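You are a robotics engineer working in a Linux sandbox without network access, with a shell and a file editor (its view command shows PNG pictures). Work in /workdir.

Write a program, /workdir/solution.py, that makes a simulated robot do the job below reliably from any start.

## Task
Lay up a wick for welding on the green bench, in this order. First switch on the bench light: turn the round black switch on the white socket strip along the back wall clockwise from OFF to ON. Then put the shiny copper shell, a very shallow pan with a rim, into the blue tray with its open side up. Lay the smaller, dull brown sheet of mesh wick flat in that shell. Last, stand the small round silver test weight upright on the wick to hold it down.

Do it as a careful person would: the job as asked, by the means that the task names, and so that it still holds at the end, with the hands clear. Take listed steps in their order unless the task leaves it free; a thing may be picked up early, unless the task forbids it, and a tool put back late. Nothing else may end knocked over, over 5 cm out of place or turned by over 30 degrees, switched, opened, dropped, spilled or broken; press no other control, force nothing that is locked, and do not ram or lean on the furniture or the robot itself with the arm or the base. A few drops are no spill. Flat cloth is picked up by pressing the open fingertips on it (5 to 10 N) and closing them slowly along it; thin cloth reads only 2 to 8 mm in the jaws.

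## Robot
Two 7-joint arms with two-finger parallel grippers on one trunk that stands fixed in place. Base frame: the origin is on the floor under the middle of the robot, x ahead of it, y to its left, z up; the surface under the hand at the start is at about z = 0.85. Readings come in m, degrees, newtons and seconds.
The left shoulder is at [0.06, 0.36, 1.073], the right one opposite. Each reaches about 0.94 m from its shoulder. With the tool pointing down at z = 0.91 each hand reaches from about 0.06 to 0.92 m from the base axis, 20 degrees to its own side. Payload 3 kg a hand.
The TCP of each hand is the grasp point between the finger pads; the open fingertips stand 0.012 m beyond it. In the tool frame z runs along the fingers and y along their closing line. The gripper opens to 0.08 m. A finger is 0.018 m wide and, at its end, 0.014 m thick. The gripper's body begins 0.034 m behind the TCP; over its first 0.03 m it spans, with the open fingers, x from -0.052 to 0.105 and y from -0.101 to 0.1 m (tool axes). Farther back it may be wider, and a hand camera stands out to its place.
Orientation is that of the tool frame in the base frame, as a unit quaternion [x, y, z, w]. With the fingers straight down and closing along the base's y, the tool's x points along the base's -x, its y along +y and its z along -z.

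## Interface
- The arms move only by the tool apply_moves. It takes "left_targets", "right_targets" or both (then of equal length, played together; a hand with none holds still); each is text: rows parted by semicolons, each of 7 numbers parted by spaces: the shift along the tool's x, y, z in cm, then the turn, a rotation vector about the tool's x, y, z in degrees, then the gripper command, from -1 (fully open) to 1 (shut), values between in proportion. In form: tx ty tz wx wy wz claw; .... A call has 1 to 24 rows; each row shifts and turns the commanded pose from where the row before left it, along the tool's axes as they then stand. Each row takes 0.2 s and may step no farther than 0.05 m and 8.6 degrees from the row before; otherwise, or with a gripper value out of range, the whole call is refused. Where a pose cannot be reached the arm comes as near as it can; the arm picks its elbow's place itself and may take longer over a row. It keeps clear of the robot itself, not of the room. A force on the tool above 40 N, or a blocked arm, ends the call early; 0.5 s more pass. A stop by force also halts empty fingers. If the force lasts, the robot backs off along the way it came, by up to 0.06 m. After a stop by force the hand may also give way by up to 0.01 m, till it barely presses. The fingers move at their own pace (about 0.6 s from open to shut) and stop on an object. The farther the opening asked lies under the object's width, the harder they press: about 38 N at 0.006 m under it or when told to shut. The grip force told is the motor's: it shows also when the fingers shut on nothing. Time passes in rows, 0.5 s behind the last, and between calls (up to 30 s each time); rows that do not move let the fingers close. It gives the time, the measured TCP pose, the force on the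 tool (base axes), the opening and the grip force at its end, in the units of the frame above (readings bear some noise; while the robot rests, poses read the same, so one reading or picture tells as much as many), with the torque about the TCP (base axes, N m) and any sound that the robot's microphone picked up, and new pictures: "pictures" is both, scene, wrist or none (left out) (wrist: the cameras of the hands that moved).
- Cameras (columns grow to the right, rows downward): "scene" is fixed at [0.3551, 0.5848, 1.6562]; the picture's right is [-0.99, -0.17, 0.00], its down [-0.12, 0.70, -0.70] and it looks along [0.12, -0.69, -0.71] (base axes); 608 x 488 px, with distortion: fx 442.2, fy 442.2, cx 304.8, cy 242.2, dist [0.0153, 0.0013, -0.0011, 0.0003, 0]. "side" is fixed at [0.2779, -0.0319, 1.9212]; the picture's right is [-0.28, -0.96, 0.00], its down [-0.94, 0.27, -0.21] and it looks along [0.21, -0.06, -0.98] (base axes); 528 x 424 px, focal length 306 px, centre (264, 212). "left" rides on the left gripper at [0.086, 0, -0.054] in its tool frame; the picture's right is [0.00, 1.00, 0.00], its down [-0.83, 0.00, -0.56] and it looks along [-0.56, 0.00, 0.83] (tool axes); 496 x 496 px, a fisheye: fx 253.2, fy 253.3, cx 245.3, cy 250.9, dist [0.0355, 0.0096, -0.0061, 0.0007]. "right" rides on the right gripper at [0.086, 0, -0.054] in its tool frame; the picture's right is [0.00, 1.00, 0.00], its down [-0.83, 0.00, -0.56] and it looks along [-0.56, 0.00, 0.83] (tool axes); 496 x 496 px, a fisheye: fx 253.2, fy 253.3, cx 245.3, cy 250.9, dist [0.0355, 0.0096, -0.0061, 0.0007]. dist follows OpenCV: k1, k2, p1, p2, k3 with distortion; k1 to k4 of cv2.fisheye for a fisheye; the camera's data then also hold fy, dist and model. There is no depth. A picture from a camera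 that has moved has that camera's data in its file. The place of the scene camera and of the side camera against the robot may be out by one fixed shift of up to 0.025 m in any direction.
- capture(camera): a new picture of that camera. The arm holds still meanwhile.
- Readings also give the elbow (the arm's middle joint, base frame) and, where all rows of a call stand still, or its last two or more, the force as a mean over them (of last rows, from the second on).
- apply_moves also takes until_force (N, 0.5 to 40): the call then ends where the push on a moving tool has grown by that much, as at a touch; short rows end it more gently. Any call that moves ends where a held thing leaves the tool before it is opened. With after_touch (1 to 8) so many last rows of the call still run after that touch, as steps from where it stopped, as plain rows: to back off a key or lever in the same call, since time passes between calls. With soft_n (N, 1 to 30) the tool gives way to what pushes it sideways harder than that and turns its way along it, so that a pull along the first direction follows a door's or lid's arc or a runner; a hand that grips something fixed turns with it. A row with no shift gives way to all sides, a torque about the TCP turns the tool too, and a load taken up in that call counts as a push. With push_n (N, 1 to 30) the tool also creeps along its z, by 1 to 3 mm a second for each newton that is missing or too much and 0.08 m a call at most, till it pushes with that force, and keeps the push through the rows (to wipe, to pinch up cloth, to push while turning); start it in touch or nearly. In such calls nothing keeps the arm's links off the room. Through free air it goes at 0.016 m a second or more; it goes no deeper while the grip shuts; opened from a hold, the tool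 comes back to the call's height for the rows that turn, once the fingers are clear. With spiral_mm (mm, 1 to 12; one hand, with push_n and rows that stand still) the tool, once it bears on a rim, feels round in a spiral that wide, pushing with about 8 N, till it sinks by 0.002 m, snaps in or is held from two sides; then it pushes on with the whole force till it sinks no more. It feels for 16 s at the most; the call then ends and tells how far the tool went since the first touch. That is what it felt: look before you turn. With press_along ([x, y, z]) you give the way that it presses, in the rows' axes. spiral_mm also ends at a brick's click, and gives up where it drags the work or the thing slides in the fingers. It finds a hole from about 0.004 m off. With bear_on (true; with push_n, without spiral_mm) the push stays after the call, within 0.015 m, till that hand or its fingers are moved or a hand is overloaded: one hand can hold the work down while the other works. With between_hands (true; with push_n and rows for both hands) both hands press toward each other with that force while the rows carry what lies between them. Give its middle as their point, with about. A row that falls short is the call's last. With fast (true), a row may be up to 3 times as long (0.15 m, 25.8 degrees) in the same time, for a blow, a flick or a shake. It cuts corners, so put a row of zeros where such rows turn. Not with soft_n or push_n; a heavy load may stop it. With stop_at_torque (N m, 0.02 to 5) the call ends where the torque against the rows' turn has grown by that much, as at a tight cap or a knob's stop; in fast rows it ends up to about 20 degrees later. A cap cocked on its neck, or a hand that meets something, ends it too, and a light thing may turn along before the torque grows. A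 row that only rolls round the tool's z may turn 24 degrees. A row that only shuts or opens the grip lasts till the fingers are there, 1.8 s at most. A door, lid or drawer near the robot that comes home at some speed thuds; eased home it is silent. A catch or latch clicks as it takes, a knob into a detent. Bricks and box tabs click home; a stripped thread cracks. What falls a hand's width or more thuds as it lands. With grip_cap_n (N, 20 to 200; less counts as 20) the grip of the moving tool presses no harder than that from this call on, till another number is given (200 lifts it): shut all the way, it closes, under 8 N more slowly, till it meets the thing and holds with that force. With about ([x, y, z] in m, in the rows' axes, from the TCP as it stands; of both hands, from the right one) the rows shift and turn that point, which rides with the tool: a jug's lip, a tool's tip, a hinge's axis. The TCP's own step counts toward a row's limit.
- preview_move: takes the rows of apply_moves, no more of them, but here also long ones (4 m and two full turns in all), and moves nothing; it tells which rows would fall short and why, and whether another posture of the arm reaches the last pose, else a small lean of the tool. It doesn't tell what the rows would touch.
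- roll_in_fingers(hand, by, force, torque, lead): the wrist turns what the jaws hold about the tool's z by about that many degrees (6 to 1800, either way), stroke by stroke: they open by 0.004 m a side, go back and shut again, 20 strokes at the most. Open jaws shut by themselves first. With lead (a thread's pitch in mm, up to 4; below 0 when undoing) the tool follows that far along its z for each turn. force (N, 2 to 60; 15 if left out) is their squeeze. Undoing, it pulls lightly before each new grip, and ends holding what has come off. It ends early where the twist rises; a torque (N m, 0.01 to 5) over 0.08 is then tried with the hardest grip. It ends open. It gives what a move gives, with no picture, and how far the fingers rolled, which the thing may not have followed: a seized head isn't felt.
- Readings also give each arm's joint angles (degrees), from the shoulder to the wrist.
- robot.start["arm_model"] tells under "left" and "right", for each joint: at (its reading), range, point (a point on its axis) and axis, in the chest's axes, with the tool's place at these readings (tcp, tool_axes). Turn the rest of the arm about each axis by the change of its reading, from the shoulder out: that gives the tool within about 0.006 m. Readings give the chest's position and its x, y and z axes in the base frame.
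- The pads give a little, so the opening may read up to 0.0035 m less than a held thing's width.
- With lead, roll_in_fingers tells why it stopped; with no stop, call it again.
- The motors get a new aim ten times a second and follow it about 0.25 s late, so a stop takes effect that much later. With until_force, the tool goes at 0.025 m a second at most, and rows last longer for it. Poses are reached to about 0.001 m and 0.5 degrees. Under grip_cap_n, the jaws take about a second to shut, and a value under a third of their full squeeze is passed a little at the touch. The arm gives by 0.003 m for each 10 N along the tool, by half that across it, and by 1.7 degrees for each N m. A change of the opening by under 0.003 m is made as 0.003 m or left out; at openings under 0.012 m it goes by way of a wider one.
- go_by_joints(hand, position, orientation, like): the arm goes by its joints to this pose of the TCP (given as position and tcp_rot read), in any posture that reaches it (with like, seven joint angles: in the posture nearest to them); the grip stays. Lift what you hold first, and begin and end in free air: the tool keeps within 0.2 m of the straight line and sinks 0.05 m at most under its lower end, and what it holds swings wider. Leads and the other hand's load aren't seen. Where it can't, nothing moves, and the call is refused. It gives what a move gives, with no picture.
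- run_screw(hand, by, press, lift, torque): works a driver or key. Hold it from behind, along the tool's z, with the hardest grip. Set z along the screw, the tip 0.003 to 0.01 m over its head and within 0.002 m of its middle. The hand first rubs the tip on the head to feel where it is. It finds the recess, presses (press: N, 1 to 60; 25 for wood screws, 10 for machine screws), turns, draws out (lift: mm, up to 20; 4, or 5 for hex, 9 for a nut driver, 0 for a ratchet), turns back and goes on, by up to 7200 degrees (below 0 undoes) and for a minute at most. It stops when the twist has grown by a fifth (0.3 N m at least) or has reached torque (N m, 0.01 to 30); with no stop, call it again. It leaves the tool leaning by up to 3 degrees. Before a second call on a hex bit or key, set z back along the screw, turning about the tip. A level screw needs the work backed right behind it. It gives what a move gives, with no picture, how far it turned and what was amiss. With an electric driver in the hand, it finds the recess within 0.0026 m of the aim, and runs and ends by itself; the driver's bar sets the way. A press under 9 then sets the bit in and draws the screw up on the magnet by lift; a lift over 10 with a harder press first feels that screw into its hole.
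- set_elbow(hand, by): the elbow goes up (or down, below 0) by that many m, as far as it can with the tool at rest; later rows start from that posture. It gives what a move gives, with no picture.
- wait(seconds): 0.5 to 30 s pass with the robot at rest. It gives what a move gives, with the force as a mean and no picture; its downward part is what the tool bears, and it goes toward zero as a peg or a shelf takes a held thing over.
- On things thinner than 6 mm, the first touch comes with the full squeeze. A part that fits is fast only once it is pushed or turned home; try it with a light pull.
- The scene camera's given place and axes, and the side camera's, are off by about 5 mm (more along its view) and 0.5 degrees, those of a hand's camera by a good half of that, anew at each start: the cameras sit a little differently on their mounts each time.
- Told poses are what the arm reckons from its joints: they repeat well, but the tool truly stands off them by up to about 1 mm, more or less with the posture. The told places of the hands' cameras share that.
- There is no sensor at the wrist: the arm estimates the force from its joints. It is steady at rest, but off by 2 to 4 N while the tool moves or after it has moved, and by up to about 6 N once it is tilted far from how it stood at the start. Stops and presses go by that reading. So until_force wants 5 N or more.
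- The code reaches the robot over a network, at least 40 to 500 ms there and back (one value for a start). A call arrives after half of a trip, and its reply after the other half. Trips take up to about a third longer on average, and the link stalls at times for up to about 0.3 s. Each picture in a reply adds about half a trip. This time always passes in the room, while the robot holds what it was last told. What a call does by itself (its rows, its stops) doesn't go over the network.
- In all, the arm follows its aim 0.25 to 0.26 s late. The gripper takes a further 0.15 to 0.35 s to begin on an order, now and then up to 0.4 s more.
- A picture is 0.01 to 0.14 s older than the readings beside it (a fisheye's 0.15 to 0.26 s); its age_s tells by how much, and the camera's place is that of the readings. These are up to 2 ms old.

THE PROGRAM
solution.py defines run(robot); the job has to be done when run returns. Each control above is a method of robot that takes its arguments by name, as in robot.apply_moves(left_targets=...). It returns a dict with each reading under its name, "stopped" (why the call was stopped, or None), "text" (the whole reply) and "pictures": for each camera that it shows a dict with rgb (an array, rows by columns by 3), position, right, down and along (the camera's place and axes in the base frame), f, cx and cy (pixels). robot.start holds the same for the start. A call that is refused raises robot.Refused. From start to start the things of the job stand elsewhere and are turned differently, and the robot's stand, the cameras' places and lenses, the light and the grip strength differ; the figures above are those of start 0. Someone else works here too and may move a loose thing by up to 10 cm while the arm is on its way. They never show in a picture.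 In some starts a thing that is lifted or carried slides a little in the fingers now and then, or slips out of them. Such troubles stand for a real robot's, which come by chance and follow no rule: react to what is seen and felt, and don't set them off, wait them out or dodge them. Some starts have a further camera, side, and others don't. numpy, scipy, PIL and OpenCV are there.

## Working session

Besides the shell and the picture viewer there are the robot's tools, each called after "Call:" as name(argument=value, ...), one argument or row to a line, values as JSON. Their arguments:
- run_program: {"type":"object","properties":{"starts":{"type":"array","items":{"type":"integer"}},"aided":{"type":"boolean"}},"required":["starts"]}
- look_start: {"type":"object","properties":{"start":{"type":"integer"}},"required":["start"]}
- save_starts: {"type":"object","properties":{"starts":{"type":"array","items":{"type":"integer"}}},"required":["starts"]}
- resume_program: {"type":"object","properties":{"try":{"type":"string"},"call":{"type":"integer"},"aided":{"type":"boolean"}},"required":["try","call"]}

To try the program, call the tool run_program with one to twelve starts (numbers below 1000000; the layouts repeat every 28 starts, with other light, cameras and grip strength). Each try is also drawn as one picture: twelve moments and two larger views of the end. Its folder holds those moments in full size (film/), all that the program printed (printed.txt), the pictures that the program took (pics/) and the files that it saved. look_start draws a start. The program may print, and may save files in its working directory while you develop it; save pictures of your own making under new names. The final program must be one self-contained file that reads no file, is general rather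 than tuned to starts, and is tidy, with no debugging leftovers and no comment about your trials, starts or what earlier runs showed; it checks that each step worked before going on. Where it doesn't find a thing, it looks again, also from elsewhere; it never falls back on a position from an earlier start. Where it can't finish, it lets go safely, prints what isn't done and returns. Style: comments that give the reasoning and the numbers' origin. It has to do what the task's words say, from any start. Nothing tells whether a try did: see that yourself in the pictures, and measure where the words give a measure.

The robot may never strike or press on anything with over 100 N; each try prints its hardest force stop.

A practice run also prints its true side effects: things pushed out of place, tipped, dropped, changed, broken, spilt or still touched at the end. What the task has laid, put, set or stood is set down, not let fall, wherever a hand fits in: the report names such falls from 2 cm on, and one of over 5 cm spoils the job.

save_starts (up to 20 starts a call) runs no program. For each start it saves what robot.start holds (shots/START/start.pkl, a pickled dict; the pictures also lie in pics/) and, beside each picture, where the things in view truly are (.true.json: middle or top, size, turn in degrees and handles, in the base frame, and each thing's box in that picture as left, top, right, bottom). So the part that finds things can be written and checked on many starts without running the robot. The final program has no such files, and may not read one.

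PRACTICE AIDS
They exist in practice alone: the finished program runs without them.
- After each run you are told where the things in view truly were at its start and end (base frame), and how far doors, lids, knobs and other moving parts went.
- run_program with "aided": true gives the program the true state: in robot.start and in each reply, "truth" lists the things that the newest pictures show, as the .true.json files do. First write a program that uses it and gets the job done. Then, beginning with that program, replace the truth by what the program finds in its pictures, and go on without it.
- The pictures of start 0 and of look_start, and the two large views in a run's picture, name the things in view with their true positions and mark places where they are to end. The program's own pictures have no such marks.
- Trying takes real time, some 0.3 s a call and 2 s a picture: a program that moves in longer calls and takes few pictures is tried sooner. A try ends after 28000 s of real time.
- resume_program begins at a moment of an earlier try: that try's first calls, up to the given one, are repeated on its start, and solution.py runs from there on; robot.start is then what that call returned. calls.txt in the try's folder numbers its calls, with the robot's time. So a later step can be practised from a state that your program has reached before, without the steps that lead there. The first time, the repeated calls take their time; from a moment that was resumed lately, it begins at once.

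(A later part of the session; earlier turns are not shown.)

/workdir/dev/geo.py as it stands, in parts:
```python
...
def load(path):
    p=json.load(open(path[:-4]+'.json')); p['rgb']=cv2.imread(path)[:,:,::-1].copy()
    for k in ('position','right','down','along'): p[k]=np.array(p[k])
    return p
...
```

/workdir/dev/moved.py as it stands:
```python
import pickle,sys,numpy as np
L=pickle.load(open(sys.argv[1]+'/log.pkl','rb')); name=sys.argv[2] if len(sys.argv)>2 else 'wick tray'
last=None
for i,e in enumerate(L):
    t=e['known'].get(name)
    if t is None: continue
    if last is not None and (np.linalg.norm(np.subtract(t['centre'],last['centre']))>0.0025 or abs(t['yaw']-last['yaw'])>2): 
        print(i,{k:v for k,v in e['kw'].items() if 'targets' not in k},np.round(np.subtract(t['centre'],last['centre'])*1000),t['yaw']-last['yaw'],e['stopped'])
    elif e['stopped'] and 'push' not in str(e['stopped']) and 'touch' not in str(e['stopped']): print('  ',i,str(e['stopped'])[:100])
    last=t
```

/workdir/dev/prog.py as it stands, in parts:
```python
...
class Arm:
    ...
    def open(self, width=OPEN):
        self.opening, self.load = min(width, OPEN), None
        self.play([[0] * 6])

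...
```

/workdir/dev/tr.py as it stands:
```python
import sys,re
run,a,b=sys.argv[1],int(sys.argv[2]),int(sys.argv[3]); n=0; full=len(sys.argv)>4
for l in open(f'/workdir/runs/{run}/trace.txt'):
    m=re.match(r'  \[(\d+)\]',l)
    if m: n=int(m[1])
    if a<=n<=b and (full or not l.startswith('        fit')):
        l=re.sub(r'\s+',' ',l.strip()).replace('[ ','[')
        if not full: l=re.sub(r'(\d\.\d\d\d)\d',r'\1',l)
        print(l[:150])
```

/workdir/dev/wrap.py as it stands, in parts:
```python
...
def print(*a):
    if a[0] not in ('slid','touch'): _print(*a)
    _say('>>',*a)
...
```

Call:
run_program(
  starts=[2817,2845,2819,2820,2821,2822,2823,2824,2825,2826,2827],
  aided=true,
)

```text
start 2817: the program ran to its end; ended at 187 s after 103 calls; force stops 0; side effects: none; picture: runs/029_start2817/film.png
truly, at the start (base frame, m): wick bench light switch middle [0.929, -0.02, 1.05], turned to 0.0 degrees (shut 0.0, open 90.0); clean shell middle [0.423, -0.336, 0.852], turned -178.0 degrees; wick tray top [0.454, 0.216, 0.854], turned -168.0 degrees; mesh wick middle [0.366, -0.106, 0.851], turned -7.0 degrees; test weight middle [0.242, -0.04, 0.872], turned 173.0 degrees; spot welder lever middle [0.674, -0.501, 1.172], turned to -0.0 degrees (shut 0.0, open 75.0); spot welder ram middle [0.635, -0.45, 1.049], slid to -0.0 (shut 0.0, open 0.04); spot welder power switch middle [0.548, -0.22, 0.91], turned to 0.0 degrees (shut 0.0, open 90.0); mesh roll middle [0.759, 0.12, 1.6], turned -91.0 degrees; mesh roll middle [0.76, 0.016, 1.6], turned -90.0 degrees; wick tray middle [0.454, 0.216, 0.864], turned -168.0 degrees
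truly, at the end (base frame, m): wick bench light switch middle [0.929, -0.02, 1.05], turned to 90.0 degrees (shut 0.0, open 90.0); clean shell middle [0.454, 0.215, 0.856], turned -168.0 degrees; wick tray top [0.454, 0.216, 0.854], turned -168.0 degrees; mesh wick middle [0.454, 0.214, 0.858], turned 12.0 degrees; test weight middle [0.454, 0.214, 0.881], turned 170.0 degrees; wick tray middle [0.454, 0.216, 0.864], turned -168.0 degrees; spot welder lever middle [0.674, -0.501, 1.172], turned to -0.0 degrees (shut 0.0, open 75.0); spot welder ram middle [0.635, -0.45, 1.049], slid to -0.0 (shut 0.0, open 0.04); hand brush middle [0.29, -0.811, 0.889], turned 90.0 degrees; powder spoon middle [0.39, -0.73, 0.857], turned -10.0 degrees; spot welder power switch middle [0.548, -0.22, 0.91], turned to 0.0 degrees (shut 0.0, open 90.0)
truly, parts that move: wick bench light switch turns from 0 (shut) to 90 (open) degrees: 0 at the start, 0 to 90 on the way, 90 at the end; spot welder lever turns from 0 (shut) to 75 (open) degrees: -0 at the start, -0 to -0 on the way, -0 at the end; spot welder ram slides from 0 (shut) to 40 (open) mm: -0 at the start, -0 to -0 on the way, -0 at the end; spot welder power switch turns from 0 (shut) to 90 (open) degrees: 0 at the start, 0 to 0 on the way, 0 at the end; wick bench shells drawer slides from 0 (shut) to 384 (open) mm: 0 at the start, 0 to 0 on the way, 0 at the end
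END wick [0.2 1.  2. ] yaw 0 tilt 0 | weight [ 0.  0. 23.] tilt 0 | shell [ 0.  1. -8.] 0
Done: the light switched on, the shell in the tray, the wick in the shell, the weight upright on the wick

start 2845: the program ran to its end; ended at 249 s after 145 calls; force stops 0; side effects: none; picture: runs/029_start2845/film.png
truly, at the start (base frame, m): wick bench light switch middle [0.929, -0.02, 1.05], turned to 0.0 degrees (shut 0.0, open 90.0); clean shell middle [0.423, -0.336, 0.852], turned -178.0 degrees; wick tray top [0.454, 0.216, 0.854], turned -168.0 degrees; mesh wick middle [0.366, -0.106, 0.851], turned -7.0 degrees; test weight middle [0.242, -0.04, 0.872], turned 173.0 degrees; spot welder power switch middle [0.548, -0.22, 0.91], turned to 0.0 degrees (shut 0.0, open 90.0); spot welder ram middle [0.635, -0.45, 1.049], slid to -0.0 (shut 0.0, open 0.04); spot welder lever middle [0.674, -0.501, 1.172], turned to -0.0 degrees (shut 0.0, open 75.0); wick tray middle [0.454, 0.216, 0.864], turned -168.0 degrees
truly, at the end (base frame, m): wick bench light switch middle [0.929, -0.02, 1.05], turned to 90.0 degrees (shut 0.0, open 90.0); clean shell middle [0.453, 0.216, 0.856], turned -168.0 degrees; wick tray top [0.454, 0.217, 0.854], turned -168.0 degrees; mesh wick middle [0.452, 0.216, 0.858], turned 12.0 degrees; test weight middle [0.455, 0.214, 0.881], turned 170.0 degrees; wick tray middle [0.454, 0.217, 0.864], turned -168.0 degrees; spot welder lever middle [0.674, -0.501, 1.172], turned to -0.0 degrees (shut 0.0, open 75.0); spot welder ram middle [0.635, -0.45, 1.049], slid to -0.0 (shut 0.0, open 0.04); hand brush middle [0.29, -0.811, 0.889], turned 90.0 degrees; powder spoon middle [0.39, -0.73, 0.857], turned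 -10.0 degrees; spot welder power switch middle [0.548, -0.22, 0.91], turned to 0.0 degrees (shut 0.0, open 90.0)
truly, parts that move: wick bench light switch turns from 0 (shut) to 90 (open) degrees: 0 at the start, 0 to 90 on the way, 90 at the end; spot welder power switch turns from 0 (shut) to 90 (open) degrees: 0 at the start, 0 to 0 on the way, 0 at the end; spot welder ram slides from 0 (shut) to 40 (open) mm: -0 at the start, -0 to -0 on the way, -0 at the end; spot welder lever turns from 0 (shut) to 75 (open) degrees: -0 at the start, -0 to -0 on the way, -0 at the end; wick bench shells drawer slides from 0 (shut) to 384 (open) mm: 0 at the start, 0 to 0 on the way, 0 at the end; wick bench powder drawer slides from 0 (shut) to 384 (open) mm: 0 at the start, 0 to 0 on the way, 0 at the end
With the shell: the shell slipped out of the fingers
With the shell: the shell isn't where it was seen
END wick [ 1.  -0.2  2. ] yaw 0 tilt 0 | weight [-2.5  2.6 23. ] tilt 0 | shell [ 1.  1. -8.] 0
Done: the light switched on, the shell in the tray, the wick in the shell, the weight upright on the wick

start 2819: the program ran to its end; ended at 332 s after 190 calls; force stops 0; side effects: none; picture: runs/029_start2819/film.png
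truly, at the start (base frame, m): wick bench light switch middle [0.929, -0.07, 1.05], turned to 0.0 degrees (shut 0.0, open 90.0); clean shell middle [0.439, -0.323, 0.852], turned 14.0 degrees; wick tray top [0.505, 0.052, 0.854], turned -122.0 degrees; mesh wick middle [0.321, 0.04, 0.851], turned 14.0 degrees; test weight middle [0.298, 0.17, 0.872], turned -73.0 degrees; spot welder power switch middle [0.548, -0.27, 0.91], turned to 0.0 degrees (shut 0.0, open 90.0); spot welder ram middle [0.635, -0.5, 1.049], slid to -0.0 (shut 0.0, open 0.04); spot welder lever middle [0.674, -0.551, 1.172], turned to -0.0 degrees (shut 0.0, open 75.0); wick tray middle [0.505, 0.052, 0.864], turned -122.0 degrees
truly, at the end (base frame, m): wick bench light switch middle [0.929, -0.07, 1.05], turned to 90.0 degrees (shut 0.0, open 90.0); clean shell middle [0.516, 0.057, 0.856], turned -26.0 degrees; wick tray top [0.506, 0.052, 0.854], turned -122.0 degrees; mesh wick middle [0.515, 0.057, 0.858], turned -26.0 degrees; test weight middle [0.516, 0.058, 0.881], turned -69.0 degrees; wick tray middle [0.506, 0.052, 0.864], turned -122.0 degrees; contact thermometer middle [0.375, 0.714, 0.862], turned 70.0 degrees; spot welder power switch middle [0.548, -0.27, 0.91], turned to 0.0 degrees (shut 0.0, open 90.0)
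truly, parts that move: wick bench light switch turns from 0 (shut) to 90 (open) degrees: 0 at the start, 0 to 90 on the way, 90 at the end; spot welder power switch turns from 0 (shut) to 90 (open) degrees: 0 at the start, 0 to 0 on the way, 0 at the end; spot welder ram slides from 0 (shut) to 40 (open) mm: -0 at the start, -0 to -0 on the way, -0 at the end; spot welder lever turns from 0 (shut) to 75 (open) degrees: -0 at the start, -0 to -0 on the way, -0 at the end; wick bench shells drawer slides from 0 (shut) to 384 (open) mm: 0 at the start, 0 to 0 on the way, 0 at the end
With the shell: the shell slipped out of the fingers
With the shell: the shell slipped out of the fingers
With the shell: the shell isn't where it was seen
With the wick: the wick slipped out of the fingers
END wick [-0.9 -0.4  2. ] yaw 0 tilt 0 | weight [ 0.5  1.3 23. ] tilt 0 | shell [-10.   6.  -8.] 0
Done: the light switched on, the shell in the tray, the wick in the shell, the weight upright on the wick

start 2820: the program ran to its end; ended at 229 s after 118 calls; force stops 0; side effects: none; picture: runs/029_start2820/film.png
truly, at the start (base frame, m): wick bench light switch middle [0.929, -0.07, 1.05], turned to 0.0 degrees (shut 0.0, open 90.0); clean shell middle [0.343, -0.42, 0.852], turned 67.0 degrees; wick tray top [0.5, -0.049, 0.855], turned -80.0 degrees; mesh wick middle [0.324, -0.175, 0.851], turned 134.0 degrees; test weight middle [0.391, 0.186, 0.872], turned 90.0 degrees; spot welder lever middle [0.673, -0.551, 1.172], turned to -0.0 degrees (shut 0.0, open 75.0); spot welder ram middle [0.635, -0.5, 1.049], slid to -0.0 (shut 0.0, open 0.04); spot welder power switch middle [0.548, -0.27, 0.91], turned to 0.0 degrees (shut 0.0, open 90.0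); wick tray middle [0.5, -0.049, 0.865], turned -80.0 degrees
truly, at the end (base frame, m): wick bench light switch middle [0.929, -0.07, 1.05], turned to 90.0 degrees (shut 0.0, open 90.0); clean shell middle [0.485, -0.032, 0.856], turned 10.0 degrees; wick tray top [0.5, -0.049, 0.855], turned -80.0 degrees; mesh wick middle [0.485, -0.033, 0.859], turned -170.0 degrees; test weight middle [0.484, -0.033, 0.881], turned 85.0 degrees; wick tray middle [0.5, -0.049, 0.865], turned -80.0 degrees; spot welder power switch middle [0.548, -0.27, 0.91], turned to 0.0 degrees (shut 0.0, open 90.0); spot welder lever middle [0.673, -0.551, 1.172], turned to -0.0 degrees (shut 0.0, open 75.0); spot welder ram middle [0.635, -0.5, 1.049], slid to -0.0 (shut 0.0, open 0.04); hand brush middle [0.29, -0.861, 0.889], turned 90.0 degrees
truly, parts that move: wick bench light switch turns from 0 (shut) to 90 (open) degrees: 0 at the start, 0 to 90 on the way, 90 at the end; spot welder lever turns from 0 (shut) to 75 (open) degrees: -0 at the start, -0 to -0 on the way, -0 at the end; spot welder ram slides from 0 (shut) to 40 (open) mm: -0 at the start, -0 to -0 on the way, -0 at the end; spot welder power switch turns from 0 (shut) to 90 (open) degrees: 0 at the start, 0 to 0 on the way, 0 at the end; wick bench shells drawer slides from 0 (shut) to 384 (open) mm: 0 at the start, 0 to 0 on the way, 0 at the end; wick bench powder drawer slides from 0 (shut) to 384 (open) mm: 0 at the start, 0 to 0 on the way, 0 at the end
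END wick [-0.2 -1.   3. ] yaw 0 tilt 1 | weight [-1.   0.2 22. ] tilt 1 | shell [-19. -12.  -9.] 1
Done: the light switched on, the shell in the tray, the wick in the shell, the weight upright on the wick

start 2821: the program ran to its end; ended at 207 s after 115 calls; force stops 0; side effects: none; picture: runs/029_start2821/film.png
truly, at the start (base frame, m): wick bench light switch middle [0.979, -0.07, 1.05], turned to 0.0 degrees (shut 0.0, open 90.0); clean shell middle [0.517, -0.286, 0.852], turned -127.0 degrees; wick tray top [0.481, -0.06, 0.854], turned 83.0 degrees; mesh wick middle [0.313, -0.05, 0.851], turned -61.0 degrees; test weight middle [0.324, 0.075, 0.872], turned 168.0 degrees; spot welder ram middle [0.685, -0.5, 1.049], slid to -0.0 (shut 0.0, open 0.04); spot welder power switch middle [0.598, -0.27, 0.91], turned to 0.0 degrees (shut 0.0, open 90.0); spot welder lever middle [0.723, -0.551, 1.172], turned to -0.0 degrees (shut 0.0, open 75.0); wick tray middle [0.481, -0.06, 0.864], turned 83.0 degrees
truly, at the end (base frame, m): wick bench light switch middle [0.979, -0.07, 1.05], turned to 90.0 degrees (shut 0.0, open 90.0); clean shell middle [0.481, -0.059, 0.856], turned 173.0 degrees; wick tray top [0.481, -0.06, 0.854], turned 83.0 degrees; mesh wick middle [0.481, -0.061, 0.858], turned -7.0 degrees; test weight middle [0.481, -0.06, 0.881], turned 161.0 degrees; wick tray middle [0.481, -0.06, 0.864], turned 83.0 degrees; spot welder power switch middle [0.598, -0.27, 0.91], turned to 0.0 degrees (shut 0.0, open 90.0); contact thermometer middle [0.425, 0.714, 0.862], turned 70.0 degrees
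truly, parts that move: wick bench light switch turns from 0 (shut) to 90 (open) degrees: 0 at the start, 0 to 90 on the way, 90 at the end; spot welder ram slides from 0 (shut) to 40 (open) mm: -0 at the start, -0 to -0 on the way, -0 at the end; spot welder power switch turns from 0 (shut) to 90 (open) degrees: 0 at the start, 0 to 0 on the way, 0 at the end; spot welder lever turns from 0 (shut) to 75 (open) degrees: -0 at the start, -0 to -0 on the way, -0 at the end; wick bench shells drawer slides from 0 (shut) to 384 (open) mm: 0 at the start, 0 to 0 on the way, 0 at the end; wick bench powder drawer slides from 0 (shut) to 384 (open) mm: 0 at the start, 0 to 0 on the way, 0 at the end
END wick [-0.2  2.   2. ] yaw 0 tilt 0 | weight [ 0.1 -1.  23. ] tilt 0 | shell [ 1.  0. -8.] 0
Done: the light switched on, the shell in the tray, the wick in the shell, the weight upright on the wick

start 2822: the program ran to its end; ended at 249 s after 146 calls; force stops 1, the hardest at 40 N; side effects: none; picture: runs/029_start2822/film.png
truly, at the start (base frame, m): wick bench light switch middle [0.929, -0.02, 1.05], turned to 0.0 degrees (shut 0.0, open 90.0); clean shell middle [0.314, -0.087, 0.852], turned -90.0 degrees; wick tray top [0.471, -0.147, 0.854], turned 83.0 degrees; mesh wick middle [0.474, 0.199, 0.851], turned -152.0 degrees; test weight middle [0.358, 0.213, 0.872], turned -43.0 degrees; spot welder power switch middle [0.548, -0.22, 0.91], turned to 0.0 degrees (shut 0.0, open 90.0); spot welder ram middle [0.635, -0.45, 1.049], slid to -0.0 (shut 0.0, open 0.04); spot welder lever middle [0.673, -0.501, 1.172], turned to -0.0 degrees (shut 0.0, open 75.0); wick tray middle [0.471, -0.147, 0.864], turned 83.0 degrees
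truly, at the end (base frame, m): wick bench light switch middle [0.929, -0.02, 1.05], turned to 90.0 degrees (shut 0.0, open 90.0); clean shell middle [0.465, -0.127, 0.856], turned 173.0 degrees; wick tray top [0.475, -0.147, 0.854], turned 83.0 degrees; mesh wick middle [0.465, -0.128, 0.858], turned 173.0 degrees; test weight middle [0.465, -0.128, 0.881], turned -80.0 degrees; wick tray middle [0.475, -0.147, 0.864], turned 83.0 degrees; spot welder power switch middle [0.548, -0.22, 0.91], turned to 0.0 degrees (shut 0.0, open 90.0); contact thermometer middle [0.375, 0.764, 0.862], turned 70.0 degrees; spot welder ram middle [0.635, -0.45, 1.049], slid to -0.0 (shut 0.0, open 0.04)
truly, parts that move: wick bench light switch turns from 0 (shut) to 90 (open) degrees: 0 at the start, 0 to 90 on the way, 90 at the end; spot welder power switch turns from 0 (shut) to 90 (open) degrees: 0 at the start, 0 to 0 on the way, 0 at the end; spot welder ram slides from 0 (shut) to 40 (open) mm: -0 at the start, -0 to -0 on the way, -0 at the end; spot welder lever turns from 0 (shut) to 75 (open) degrees: -0 at the start, -0 to -0 on the way, -0 at the end
With the shell: the shell slipped out of the fingers
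END wick [-0.1  1.   2. ] yaw 0 tilt 0 | weight [ 0.  0. 23.] tilt 0 | shell [19. 12. -8.] 0
Done: the light switched on, the shell in the tray, the wick in the shell, the weight upright on the wick

start 2823: the program ran to its end; ended at 421 s after 227 calls; force stops 0; side effects: clean shell was let fall 3 cm into its place; picture: runs/029_start2823/film.png
truly, at the start (base frame, m): wick bench light switch middle [0.929, -0.02, 1.05], turned to 0.0 degrees (shut 0.0, open 90.0); clean shell middle [0.313, -0.322, 0.852], turned -139.0 degrees; wick tray top [0.488, -0.013, 0.854], turned -115.0 degrees; mesh wick middle [0.273, -0.03, 0.851], turned -147.0 degrees; test weight middle [0.335, 0.096, 0.872], turned -141.0 degrees; spot welder ram middle [0.635, -0.45, 1.049], slid to -0.0 (shut 0.0, open 0.04); spot welder power switch middle [0.548, -0.22, 0.91], turned to 0.0 degrees (shut 0.0, open 90.0); spot welder lever middle [0.673, -0.501, 1.172], turned to -0.0 degrees (shut 0.0, open 75.0); mesh roll middle [0.76, 0.12, 1.6], turned -91.0 degrees; wick tray middle [0.488, -0.013, 0.864], turned -115.0 degrees
truly, at the end (base frame, m): wick bench light switch middle [0.929, -0.02, 1.05], turned to 90.0 degrees (shut 0.0, open 90.0); clean shell middle [0.475, -0.013, 0.856], turned 154.0 degrees; wick tray top [0.488, -0.013, 0.854], turned -115.0 degrees; mesh wick middle [0.472, -0.014, 0.858], turned 153.0 degrees; test weight middle [0.475, -0.014, 0.881], turned -137.0 degrees; wick tray middle [0.488, -0.013, 0.864], turned -115.0 degrees; spot welder power switch middle [0.548, -0.22, 0.91], turned to 0.0 degrees (shut 0.0, open 90.0); spot welder lever middle [0.673, -0.501, 1.172], turned to -0.0 degrees (shut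 0.0, open 75.0); spot welder ram middle [0.635, -0.45, 1.049], slid to -0.0 (shut 0.0, open 0.04); hand brush middle [0.29, -0.811, 0.889], turned 90.0 degrees; powder spoon middle [0.39, -0.73, 0.857], turned -10.0 degrees
truly, parts that move: wick bench light switch turns from 0 (shut) to 90 (open) degrees: 0 at the start, 0 to 90 on the way, 90 at the end; spot welder ram slides from 0 (shut) to 40 (open) mm: -0 at the start, -0 to -0 on the way, -0 at the end; spot welder power switch turns from 0 (shut) to 90 (open) degrees: 0 at the start, 0 to 0 on the way, 0 at the end; spot welder lever turns from 0 (shut) to 75 (open) degrees: -0 at the start, -0 to -0 on the way, -0 at the end; wick bench shells drawer slides from 0 (shut) to 384 (open) mm: 0 at the start, 0 to 0 on the way, 0 at the end; wick bench powder drawer slides from 0 (shut) to 384 (open) mm: 0 at the start, 0 to 0 on the way, 0 at the end
With the shell: the shell slipped out of the fingers
With the shell: the shell slipped out of the fingers
With the shell: the shell slipped out of the fingers
With the wick: the wick slipped out of the fingers
With the wick: the wick slipped out of the fingers
With the wick: the wick slipped out of the fingers
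With the wick: the wick slipped out of the fingers
END wick [2.3 2.2 2. ] yaw -1 tilt 0 | weight [-2.7 -1.3 23. ] tilt 0 | shell [  5. -12.  -8.] 0
Done: the light switched on, the shell in the tray, the wick in the shell, the weight upright on the wick

start 2824: the program ran to its end; ended at 202 s after 106 calls; force stops 0; side effects: none; picture: runs/029_start2824/film.png
truly, at the start (base frame, m): wick bench light switch middle [0.929, -0.02, 1.05], turned to 0.0 degrees (shut 0.0, open 90.0); clean shell middle [0.444, -0.19, 0.852], turned 107.0 degrees; wick tray top [0.509, 0.147, 0.854], turned 92.0 degrees; mesh wick middle [0.301, 0.012, 0.851], turned -58.0 degrees; test weight middle [0.277, 0.156, 0.872], turned 105.0 degrees; spot welder ram middle [0.635, -0.45, 1.049], slid to -0.0 (shut 0.0, open 0.04); spot welder lever middle [0.673, -0.501, 1.172], turned to -0.0 degrees (shut 0.0, open 75.0); spot welder power switch middle [0.548, -0.22, 0.91], turned to 0.0 degrees (shut 0.0, open 90.0); wick tray middle [0.509, 0.147, 0.864], turned 92.0 degrees; powder can middle [0.764, -0.199, 1.574], turned -88.0 degrees; powder can middle [0.765, -0.319, 1.574], turned -92.0 degrees
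truly, at the end (base frame, m): wick bench light switch middle [0.929, -0.02, 1.05], turned to 90.0 degrees (shut 0.0, open 90.0); clean shell middle [0.508, 0.146, 0.856], turned -178.0 degrees; wick tray top [0.509, 0.146, 0.854], turned 92.0 degrees; mesh wick middle [0.507, 0.144, 0.858], turned 2.0 degrees; test weight middle [0.508, 0.146, 0.881], turned 107.0 degrees; wick tray middle [0.509, 0.146, 0.864], turned 92.0 degrees; contact thermometer middle [0.375, 0.764, 0.862], turned 70.0 degrees
truly, parts that move: wick bench light switch turns from 0 (shut) to 90 (open) degrees: 0 at the start, 0 to 90 on the way, 90 at the end; spot welder ram slides from 0 (shut) to 40 (open) mm: -0 at the start, -0 to -0 on the way, -0 at the end; spot welder lever turns from 0 (shut) to 75 (open) degrees: -0 at the start, -0 to -0 on the way, -0 at the end; spot welder power switch turns from 0 (shut) to 90 (open) degrees: 0 at the start, 0 to 0 on the way, 0 at the end; wick bench shells drawer slides from 0 (shut) to 384 (open) mm: 0 at the start, 0 to 0 on the way, 0 at the end
END wick [1.1 2.  2. ] yaw 0 tilt 0 | weight [-1.1 -2.  23. ] tilt 0 | shell [ 0.  1. -8.] 0
Done: the light switched on, the shell in the tray, the wick in the shell, the weight upright on the wick

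start 2825: the program ran to its end; ended at 251 s after 144 calls; force stops 2, the hardest at 40 N; side effects: none; picture: runs/029_start2825/film.png
truly, at the start (base frame, m): wick bench light switch middle [0.929, 0.03, 1.05], turned to 0.0 degrees (shut 0.0, open 90.0); clean shell middle [0.416, -0.172, 0.852], turned 177.0 degrees; wick tray top [0.384, 0.094, 0.854], turned 18.0 degrees; mesh wick middle [0.264, 0.271, 0.851], turned -42.0 degrees; test weight middle [0.469, 0.293, 0.872], turned -76.0 degrees; spot welder lever middle [0.673, -0.451, 1.172], turned to -0.0 degrees (shut 0.0, open 75.0); spot welder ram middle [0.635, -0.4, 1.049], slid to -0.0 (shut 0.0, open 0.04); spot welder power switch middle [0.548, -0.17, 0.91], turned to 0.0 degrees (shut 0.0, open 90.0); powder can middle [0.764, -0.149, 1.574], turned -88.0 degrees; mesh roll middle [0.76, -0.042, 1.6], turned -87.0 degrees; wick tray middle [0.384, 0.094, 0.864], turned 18.0 degrees
truly, at the end (base frame, m): wick bench light switch middle [0.929, 0.03, 1.05], turned to 90.0 degrees (shut 0.0, open 90.0); clean shell middle [0.39, 0.09, 0.856], turned 110.0 degrees; wick tray top [0.384, 0.094, 0.854], turned 18.0 degrees; mesh wick middle [0.389, 0.091, 0.858], turned -71.0 degrees; test weight middle [0.391, 0.088, 0.881], turned -72.0 degrees; wick tray middle [0.384, 0.094, 0.864], turned 18.0 degrees; spot welder power switch middle [0.548, -0.17, 0.91], turned to 0.0 degrees (shut 0.0, open 90.0); hand brush middle [0.29, -0.761, 0.889], turned 90.0 degrees; spot welder lever middle [0.673, -0.451, 1.172], turned to -0.0 degrees (shut 0.0, open 75.0); spot welder ram middle [0.635, -0.4, 1.049], slid to -0.0 (shut 0.0, open 0.04); powder spoon middle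 [0.39, -0.68, 0.857], turned -10.0 degrees; powder cup middle [0.43, -0.77, 0.888], turned 90.0 degrees
truly, parts that move: wick bench light switch turns from 0 (shut) to 90 (open) degrees: 0 at the start, 0 to 90 on the way, 90 at the end; spot welder lever turns from 0 (shut) to 75 (open) degrees: -0 at the start, -0 to -0 on the way, -0 at the end; spot welder ram slides from 0 (shut) to 40 (open) mm: -0 at the start, -0 to -0 on the way, -0 at the end; spot welder power switch turns from 0 (shut) to 90 (open) degrees: 0 at the start, 0 to 0 on the way, 0 at the end; wick bench shells drawer slides from 0 (shut) to 384 (open) mm: 0 at the start, 0 to 0 on the way, 0 at the end; wick bench powder drawer slides from 0 (shut) to 384 (open) mm: 0 at the start, 0 to 0 on the way, 0 at the end
With the shell: the shell slipped out of the fingers
With the wick: the wick slipped out of the fingers
END wick [1.3 0.6 2. ] yaw -1 tilt 0 | weight [-3.5 -0.9 23. ] tilt 0 | shell [ 4. -6. -8.] 0
Done: the light switched on, the shell in the tray, the wick in the shell, the weight upright on the wick

start 2826: the program ran to its end; ended at 369 s after 201 calls; force stops 1, the hardest at 40 N; side effects: none; picture: runs/029_start2826/film.png
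truly, at the start (base frame, m): wick bench light switch middle [0.929, 0.03, 1.05], turned to 0.0 degrees (shut 0.0, open 90.0); clean shell middle [0.33, -0.317, 0.852], turned 74.0 degrees; wick tray top [0.472, -0.136, 0.854], turned -86.0 degrees; mesh wick middle [0.274, -0.016, 0.851], turned -61.0 degrees; test weight middle [0.382, 0.239, 0.872], turned 97.0 degrees; spot welder lever middle [0.674, -0.451, 1.172], turned to -0.0 degrees (shut 0.0, open 75.0); spot welder ram middle [0.635, -0.4, 1.049], slid to -0.0 (shut 0.0, open 0.04); powder can middle [0.764, -0.385, 1.574], turned -87.0 degrees; spot welder power switch middle [0.548, -0.17, 0.91], turned to 0.0 degrees (shut 0.0, open 90.0); powder can middle [0.765, -0.498, 1.574], turned -87.0 degrees
truly, at the end (base frame, m): wick bench light switch middle [0.929, 0.03, 1.05], turned to 89.9 degrees (shut 0.0, open 90.0); clean shell middle [0.46, -0.136, 0.856], turned 3.0 degrees; wick tray top [0.472, -0.135, 0.854], turned -86.0 degrees; mesh wick middle [0.461, -0.136, 0.858], turned 3.0 degrees; test weight middle [0.462, -0.137, 0.881], turned 31.0 degrees; spot welder power switch middle [0.548, -0.17, 0.91], turned to 0.0 degrees (shut 0.0, open 90.0); wick tray middle [0.472, -0.135, 0.864], turned -86.0 degrees; spot welder ram middle [0.635, -0.4, 1.049], slid to -0.0 (shut 0.0, open 0.04); spot welder lever middle [0.674, -0.451, 1.172], turned to -0.0 degrees (shut 0.0, open 75.0); contact thermometer middle [0.375, 0.814, 0.862], turned 70.0 degrees
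truly, parts that move: wick bench light switch turns from 0 (shut) to 90 (open) degrees: 0 at the start, 0 to 90 on the way, 89.9 at the end; spot welder lever turns from 0 (shut) to 75 (open) degrees: -0 at the start, -0 to -0 on the way, -0 at the end; spot welder ram slides from 0 (shut) to 40 (open) mm: -0 at the start, -0 to -0 on the way, -0 at the end; spot welder power switch turns from 0 (shut) to 90 (open) degrees: 0 at the start, 0 to 0 on the way, 0 at the end; wick bench shells drawer slides from 0 (shut) to 384 (open) mm: 0 at the start, 0 to 0 on the way, 0 at the end
With the shell: the shell isn't where it was seen
With the shell: the shell slipped out of the fingers
With the wick: the wick slipped out of the fingers
With the weight: the weight slipped out of the fingers
END wick [ 1.  -0.1  2. ] yaw 0 tilt 0 | weight [ 0.9 -1.1 23. ] tilt 0 | shell [  0. -12.  -8.] 0
Done: the light switched on, the shell in the tray, the wick in the shell, the weight upright on the wick

start 2827: the program ran to its end; ended at 280 s after 139 calls; force stops 0; side effects: none; picture: runs/029_start2827/film.png
truly, at the start (base frame, m): wick bench light switch middle [0.929, -0.07, 1.05], turned to 0.0 degrees (shut 0.0, open 90.0); clean shell middle [0.45, -0.178, 0.852], turned 164.0 degrees; wick tray top [0.507, 0.16, 0.854], turned 158.0 degrees; mesh wick middle [0.302, -0.112, 0.851], turned 46.0 degrees; test weight middle [0.338, 0.105, 0.872], turned -3.0 degrees; spot welder lever middle [0.674, -0.551, 1.172], turned to -0.0 degrees (shut 0.0, open 75.0); spot welder ram middle [0.635, -0.5, 1.049], slid to -0.0 (shut 0.0, open 0.04); spot welder power switch middle [0.548, -0.27, 0.91], turned to 0.0 degrees (shut 0.0, open 90.0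); wick tray middle [0.507, 0.16, 0.864], turned 158.0 degrees
truly, at the end (base frame, m): wick bench light switch middle [0.929, -0.07, 1.05], turned to 90.0 degrees (shut 0.0, open 90.0); clean shell middle [0.511, 0.159, 0.856], turned 158.0 degrees; wick tray top [0.507, 0.16, 0.854], turned 158.0 degrees; mesh wick middle [0.51, 0.158, 0.858], turned -22.0 degrees; test weight middle [0.512, 0.157, 0.881], turned 5.0 degrees; wick tray middle [0.507, 0.16, 0.864], turned 158.0 degrees; spot welder lever middle [0.674, -0.551, 1.172], turned to -0.0 degrees (shut 0.0, open 75.0); spot welder ram middle [0.635, -0.5, 1.049], slid to -0.0 (shut 0.0, open 0.04); hand brush middle [0.29, -0.861, 0.889], turned 90.0 degrees; spot welder power switch middle [0.548, -0.27, 0.91], turned to 0.0 degrees (shut 0.0, open 90.0)
truly, parts that move: wick bench light switch turns from 0 (shut) to 90 (open) degrees: 0 at the start, 0 to 90 on the way, 90 at the end; spot welder lever turns from 0 (shut) to 75 (open) degrees: -0 at the start, -0 to -0 on the way, -0 at the end; spot welder ram slides from 0 (shut) to 40 (open) mm: -0 at the start, -0 to -0 on the way, -0 at the end; spot welder power switch turns from 0 (shut) to 90 (open) degrees: 0 at the start, 0 to 0 on the way, 0 at the end; wick bench shells drawer slides from 0 (shut) to 384 (open) mm: 0 at the start, 0 to 0 on the way, 0 at the end; wick bench powder drawer slides from 0 (shut) to 384 (open) mm: 0 at the start, 0 to 0 on the way, 0 at the end
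With the wick: the wick slipped out of the fingers
END wick [0.6 1.3 2. ] yaw 0 tilt 0 | weight [-2.2  0.2 23. ] tilt 0 | shell [-4. -1. -8.] 0
Done: the light switched on, the shell in the tray, the wick in the shell, the weight upright on the wick
```

```bash
cd /workdir; cat > dev/stops.py <<'E'
import pickle,sys,glob,numpy as np
for d in sorted(glob.glob(f'/workdir/runs/{sys.argv[1]}*')):
    L=pickle.load(open(d+'/log.pkl','rb'))
    for i,e in enumerate(L):
        s=str(e['stopped'])
        if e['stopped'] and not ('changed by as much' in s or 'left the tool' in s or 'torque' in s):
            h=e['kw'].get('hand') or ('left' if 'left_targets' in e['kw'] else 'right')
            print(d[-13:],i,h[0],{k:v for k,v in e['kw'].items() if 'targets' not in k},np.round(e[h+'_position'],3),np.round(e[h+'_joint angles']).astype(int),s[:90])
E
python dev/stops.py 028; python dev/stops.py 029; python dev/moved.py runs/029_start2822 | grep -v "^   " | cut -c1-150; grep -n "#####\|>>" runs/029_start2822/trace.txt | cut -c1-150
```

```text
029_start2822 52 r {'until_force': 5} [ 0.359 -0.103  0.883] [ 24  -5  18 157   3  27  38] stopped in row 3 (right hand): the force on the tool passed its limit at 40 N (the reading
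029_start2825 99 r {'until_force': 5} [0.346 0.122 0.882] [ 34  20  25 125 -13  37 -37] stopped in row 4 (right hand): the force on the tool passed its limit at 40 N (the reading
029_start2825 100 r {'pictures': 'wrist'} [0.346 0.122 0.882] [ 34  20  25 125 -13  37 -37] stopped in row 1 (right hand): the force on the tool passed its limit at 40 N (the reading
029_start2826 127 l {'until_force': 5} [ 0.276 -0.017  0.863] [ 56   5   4 150  -1  26   0] stopped in row 11 (left hand): the force on the tool passed its limit at 40 N (the reading
51 {'until_force': 5} [4. 0. 0.] 0.0 stopped in row 8 (right hand): the force on the tool changed by as much as was asked; the commanded pose now lies
44:     next_action ##### step shell: shell None
67:>> With the shell: the shell slipped out of the fingers
77:     next_action ##### step shell: shell (array([ 0.3433, -0.0776,  0.85  ]), 170.0)
96:     next_action ##### step shell: shell (array([ 0.3453, -0.0728,  0.85  ]), 175.0)
113:     next_action ##### step shell: shell None
163:     next_action ##### step wick: wick None
204:     next_action ##### step weight: weight None
239:>> Done: the light switched on, the shell in the tray, the wick in the shell, the weight upright on the wick
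```

```bash
cd /workdir; sed -n 66,118p runs/029_start2822/trace.txt | grep -v "fit " | cut -c1-150; echo; python dev/tr.py 029_start2825 88 108 | cut -c1-170
```

```text
  [43] 82 apply r [ 0.4266 -0.1174  0.902 ] F[-1  1  1] w0.0800 q[ 20  -1  13 148   1  33  40]
>> With the shell: the shell slipped out of the fingers
  [44] 83 apply r [ 0.4266 -0.1177  0.9221] F[-1  0 -1] w0.0800 q[ 20  -4  13 148   2  36  39]
  [45] 84 apply r [ 0.4266 -0.1179  0.9351] F[0 2 0] w0.0800 q[ 20  -6  13 148   2  38  39]
  [46] 85 apply r [ 0.4863 -0.1251  0.9347] F[-2  2  1] w0.0800 q[ 18   2  11 139   0  40  36]
  [47] 86 apply r [ 0.486  -0.1251  0.9347] F[-2  2  1] w0.0800 q[ 18   2  11 139   0  39  36]
     confirm tray True err [ 0.3 -1.6] z0.0 y-0.1 tilt0 
      find shell 0.48
     update_leaning True err [-1.7 -1.6] z0.0 y-3.0 tilt20 
     next_action ##### step shell: shell (array([ 0.3433, -0.0776,  0.85  ]), 170.0)
  [48] 89 apply r [ 0.3578 -0.1035  0.9349] F[2 2 2] w0.0240 q[ 25 -14  17 156   6  37  36]
  [49] 91 apply r [ 0.3586 -0.1031  0.8998] F[-1  2  2] w0.0160 q[ 24  -8  17 157   5  30  37]
  [50] 92 apply r [ 0.3587 -0.1032  0.8998] F[-1  2  2] w0.0160 q[ 24  -8  17 157   5  30  37]
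      find shell 0.57
  [51] 94 apply r [ 0.3591 -0.1016  0.8828] F[-2  0  3] w0.0158 q[ 23  -4  18 157   1  27  40] stopped in row 8 (right hand): the force on the tool ch
  [52] 95 apply r [ 0.3587 -0.1034  0.883 ] F[-4  2  6] w0.0161 q[ 24  -5  18 157   3  27  38] stopped in row 3 (right hand): the force on the tool pa
  [53] 96 apply r [ 0.3586 -0.1035  0.883 ] F[-3  3  4] w0.0158 q[ 24  -5  18 157   3  27  38]
  [54] 98 apply r [ 0.3432 -0.0766  0.8795] F[1 0 2] w0.0160 q[ 25  -3  20 156   2  27  43]
  [55] 100 apply r [ 0.3434 -0.0765  0.8989] F[-1  1 -2] w0.0160 q[ 26  -6  20 156   5  30  42]
  [56] 101 apply r [ 0.3432 -0.0767  0.9349] F[0 1 0] w0.0160 q[ 27 -13  19 155   7  37  40]
  [57] 103 apply r [ 0.4037 -0.0775  0.9352] F[-1  1  1] w0.0800 q[ 23  -5  17 147   2  38  38]
  [58] 104 apply r [ 0.4036 -0.0774  0.9353] F[-1  1  1] w0.0800 q[ 23  -5  17 147   2  38  38]
     confirm tray True err [ 0.5 -2. ] z0.0 y-0.2 tilt0 
      find shell 0.57
     update_leaning True err [ 7.5 -1. ] z0.0 y2.0 tilt18 
     next_action ##### step shell: shell (array([ 0.3453, -0.0728,  0.85  ]), 175.0)
  [59] 106 apply r [ 0.3672 -0.094   0.9356] F[-1  2 -1] w0.0347 q[ 24 -12  18 154   6  37  37]
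  [60] 108 apply r [ 0.366  -0.0937  0.9006] F[-2  1  2] w0.0162 q[ 24  -6  18 155   4  31  38]
  [61] 109 apply r [ 0.366  -0.0937  0.9007] F[-2  1  2] w0.0162 q[ 24  -6  18 155   4  31  38]
      find shell 0.57
  [62] 112 apply r [ 0.366  -0.0944  0.8659] F[-1  2  2] w0.0162 q[ 23   0  18 155   0  24  41] stopped in row 14 (right hand): the force on the tool 
  [63] 113 apply r [ 0.366  -0.0944  0.8659] F[-1  2  2] w0.0162 q[ 23   0  18 155   0  24  41]
  [64] 116 apply r [ 0.345  -0.0731  0.8657] F[0 1 2] w0.0162 q[ 25   0  20 156   0  24  45]
  [65] 117 apply r [ 0.3448 -0.0726  0.8856] F[0 2 0] w0.0162 q[ 25  -4  20 156   3  28  43]
  [66] 118 apply r [ 0.3447 -0.0731  0.9343] F[0 1 0] w0.0162 q[ 26 -12  20 154   7  37  40]
  [67] 120 apply r [ 0.4063 -0.0724  0.9353] F[-3  1 -1] w0.0797 q[ 22  -4  17 146   2  38  38]
  [68] 121 apply r [ 0.4062 -0.0724  0.9353] F[-3  1 -1] w0.0797 q[ 22  -4  17 146   2  38  38]
     confirm tray True err [ 0.5 -2. ] z0.0 y0.1 tilt0 
      find shell 0.98 [ 0.339  -0.0778  0.85  ] 174.4 err [ 1.  -0.8] z0.0 y0.4 tilt0 
     next_action ##### step shell: shell None
  [69] 122 apply r [ 0.3392 -0.0776  0.9615] F[0 1 1] w0.0797 q[ 26 -17  20 154   9  42  45]
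  [70] 123 apply r [ 0.3389 -0.0777  0.9619] F[0 3 0] w0.0797 q[ 26 -17  20 154   9  42  44]
      find shell 0.96 [ 0.3384 -0.0779  0.85  ] 174.4 err [ 0.4 -0.9] z0.0 y0.4 tilt0 
  [71] 124 apply r [ 0.3385 -0.0778  0.9018] F[-1  2  1] w0.0797 q[ 25  -8  22 157   6  31  47]

[88] 154 apply r [0.265 0.270 0.862] F[-2 -1 0] w0.055 q[49 38 26 100 -22 47 -52]
[89] 157 apply r [0.365 0.107 0.901] F[-1 0 -1] w0.043 q[32 17 25 125 -11 39 -45] stopped in row 11 (right hand): the held thing left the tool; the co
[90] 158 apply r [0.366 0.108 0.901] F[-1 0 -1] w0.065 q[32 17 25 125 -11 39 -45]
>> With the wick: the wick slipped out of the fingers
[91] 159 apply r [0.366 0.107 0.921] F[-1 0 -1] w0.065 q[31 15 26 125 -10 42 -46]
[92] 160 apply r [0.366 0.108 0.934] F[0 0 0] w0.065 q[31 13 26 125 -8 43 -47]
[93] 161 apply r [0.360 0.167 0.934] F[-1 -1 0] w0.079 q[38 21 24 113 -12 48 -27]
[94] 162 apply r [0.360 0.167 0.934] F[-1 -1 0] w0.079 q[38 21 24 113 -12 48 -27]
confirm tray True err [0.2 -1.7] z0.0 y0.2 tilt0
confirm shell True err [-0. -2.2] z0.0 y0.2 tilt0
find wick 0.53
update_on_shell True [60.9 34.8 0. ] err [-10. 9.8] z-3.0 y1.2 tilt17
next_action ##### step wick: wick (array([0.385 , 0.091, 0.854 ]), np.float64(108.1504888414426))
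[95] 165 apply r [0.343 0.121 0.934] F[-1 0 0] w0.059 q[33 14 27 124 -9 43 -39]
[96] 167 apply r [0.343 0.121 0.903] F[-1 -1 0] w0.015 q[34 17 26 125 -12 40 -37]
[97] 167 apply r [0.343 0.121 0.903] F[-1 -1 0] w0.015 q[34 17 26 125 -12 40 -37]
find wick 0.53
[98] 170 apply r [0.342 0.122 0.883] F[0 1 1] w0.015 q[35 20 25 125 -13 38 -36] stopped in row 7 (right hand): the force on the tool changed by as muc
[99] 171 apply r [0.345 0.122 0.882] F[0 1 2] w0.015 q[34 20 25 125 -13 37 -37] stopped in row 4 (right hand): the force on the tool passed its limit 
[100] 173 apply r [0.345 0.122 0.882] F[0 0 3] w0.015 q[34 20 25 125 -13 37 -37] stopped in row 1 (right hand): the force on the tool passed its limit
[101] 177 apply r [0.393 0.074 0.871 ] F[-3 2 3] w0.015 q[31 19 21 128 -12 34 -30]
[102] 179 apply r [0.393 0.073 0.889] F[-2 0 -2] w0.015 q[30 17 22 128 -10 37 -31]
[103] 180 apply r [0.393 0.073 0.934] F[-1 1 -1] w0.015 q[29 11 23 127 -6 42 -34]
[104] 182 apply r [0.384 0.152 0.935] F[-1 0 0] w0.080 q[35 21 24 114 -12 48 -25]
[105] 183 apply r [0.384 0.152 0.935] F[-1 0 0] w0.080 q[35 21 24 114 -12 48 -25]
confirm tray True err [0.4 -1.2] z0.0 y0.3 tilt0
confirm shell False err [-5. 1.8] z0.0 y-1.8 tilt0
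find shell 0.67
find wick 0.63
update_on_shell True [22.6 14.4 3.5] err [0.2 -1.2] z0.5 y0.2 tilt0
next_action ##### step wick: wick (array([0.385 , 0.091, 0.854 ]), np.float64(108.1504888414426))
[106] 186 apply r [0.364 0.108 0.934] F[0 1 0] w0.055 q[32 13 25 125 -8 44 -28]
[107] 187 apply r [0.363 0.108 0.905] F[-1 0 -1] w0.016 q[33 17 24 125 -10 40 -26]
[108] 188 apply r [0.363 0.108 0.906 ] F[-1 0 -1] w0.016 q[33 17 24 125 -10 40 -26]
find wick 0.59
```

```bash
cd /workdir; cp -r src src_v4; awk 'length>120{print FILENAME": "FNR": "$0}' src/[a-y]_*.py; python -m pyflakes dev/prog.py 2>&1 | head; python -m pycodestyle --version 2>&1 | head -1
```

```text
src/d_things.py: 71:             arm.tints = np.median(tints[GRIPPER_BODY], axis=(0, 1)), np.nanmedian(self.sample(tints, middle), axis=(0, 1))
src/d_things.py: 79:                 "grey": np.maximum(np.minimum(2 + 2.5 * self.red / self.green, 2.5 - 8 * np.maximum(self.red, blue)), white)}
src/d_things.py: 182:         change = least_squares(lambda c: np.append(np.arcsinh(2 * misses(c) / pixel) * pixel / 2, stiffness * c), change).x
src/d_things.py: 205:     grid = shell.place + (np.dstack([*np.meshgrid(span, span)]) @ shell.axes[:, :2].T + (SHELL.height + WICK.height) * UP)
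src/d_things.py: 217:             edge = np.where(hidden > 0, 0.2, slope / (slope + 0.025))  # a strong edge counts little more than a faint one
src/e_arm.py: 116:                           orientation=Rotation.from_matrix(axes).as_quat().tolist(), like=np.asarray(like, float).tolist())
src/g_bench.py: 8: MAT_LOW, MAT_HIGH = np.array([-0.704, -0.60]), np.array([-0.22, 0.314])  # front and left edge, and as far as is searched
src/g_bench.py: 42:             found += [replace(tray, length=TRAY_WALL, place=tray.place + tray.axes[:, 0] * side * (tray.length - TRAY_WALL) / 2),
src/g_bench.py: 43:                       replace(tray, width=TRAY_WALL, place=tray.place + tray.axes[:, 1] * side * (tray.width - TRAY_WALL) / 2)]
src/g_bench.py: 70:             self.note(replace(wick, place=thing.place + turn("z", turned) @ (wick.place - shell.place), yaw=wick.yaw + turned))
src/g_bench.py: 118:             seen = sides[:2].max() > 0.25 and sides[2:].max() > 0.1 and np.linalg.norm(thing.place - known.place) < slack
src/h_job.py: 12: LOOKOUTS = [(0.38, 0.20, 1.12, 0), (0.29, 0.17, 1.08, 0), (0.33, 0.33, 1.10, 25), (0.47, 0.17, 1.10, -15), (0.40, 0.27, 1.22, 50)]
src/h_job.py: 25:     return replace(thing, place=np.array([along, 0, -GRIP_HEIGHT[thing.name]]), yaw=90 * round((thing.yaw - pose[3]) / 90))
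src/h_job.py: 172:                     arm.strain(place, heading + turned) + abs(arm.unwind(heading + turned, place) - arm.unwind(yaw, pose)) / 300
src/h_job.py: 189:             seen = bench.confirm(view, kind) if kind is WEIGHT and (thing.toppled or not first) else bench.update(view, kind)
src/h_job.py: 204:             if not bench.update(arm.bench_view(), kind) or np.linalg.norm(bench.things[kind.name].place - thing.place) > 0.003:
src/h_job.py: 222:         return replace(load, place=self.arm.position + turn("z", self.arm.yaw) @ load.place, yaw=self.arm.yaw + load.yaw)
src/h_job.py: 331:         if np.nanmean(view.sample(view.maps["copper"], between)) < 0.3:  # the bare tips would stick or take the tray along
src/h_job.py: 342:             way = [replace(thing, place=thing.place + turn("z", heading)[:, 0] * far) for far in np.arange(length, 0, -0.01)]
src/h_job.py: 344:             if (self.bench.on_mat(way[0].outline()).all() and all(other.outside(way[0].outline()).min() > 0.008 for other in others)
src/h_job.py: 356:         able = (abs(wrap(arm.sign * (pose[3] - arm.bearing(pose)) - 30)) < 100 and abs(arm.reach(pose) - 0.525) < 0.105 - spare
src/h_job.py: 363:         places = sorted(places[self.bench.on_mat(places)], key=lambda place: abs(np.linalg.norm(place - weight.place) - 0.1))
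src/h_job.py: 451:         cramped = bench.room([over_shell, over_shell + [0, 0, 0, 180]], hand_points(jaws(WICK.width)), "shell", "wick").max() < 0.004
src/h_job.py: 483:     steps = ["the light switched on", "the shell in the tray", "the wick in the shell", "the weight upright on the wick"]
python3.13: No module named pyflakes
python3.13: No module named pycodestyle
```

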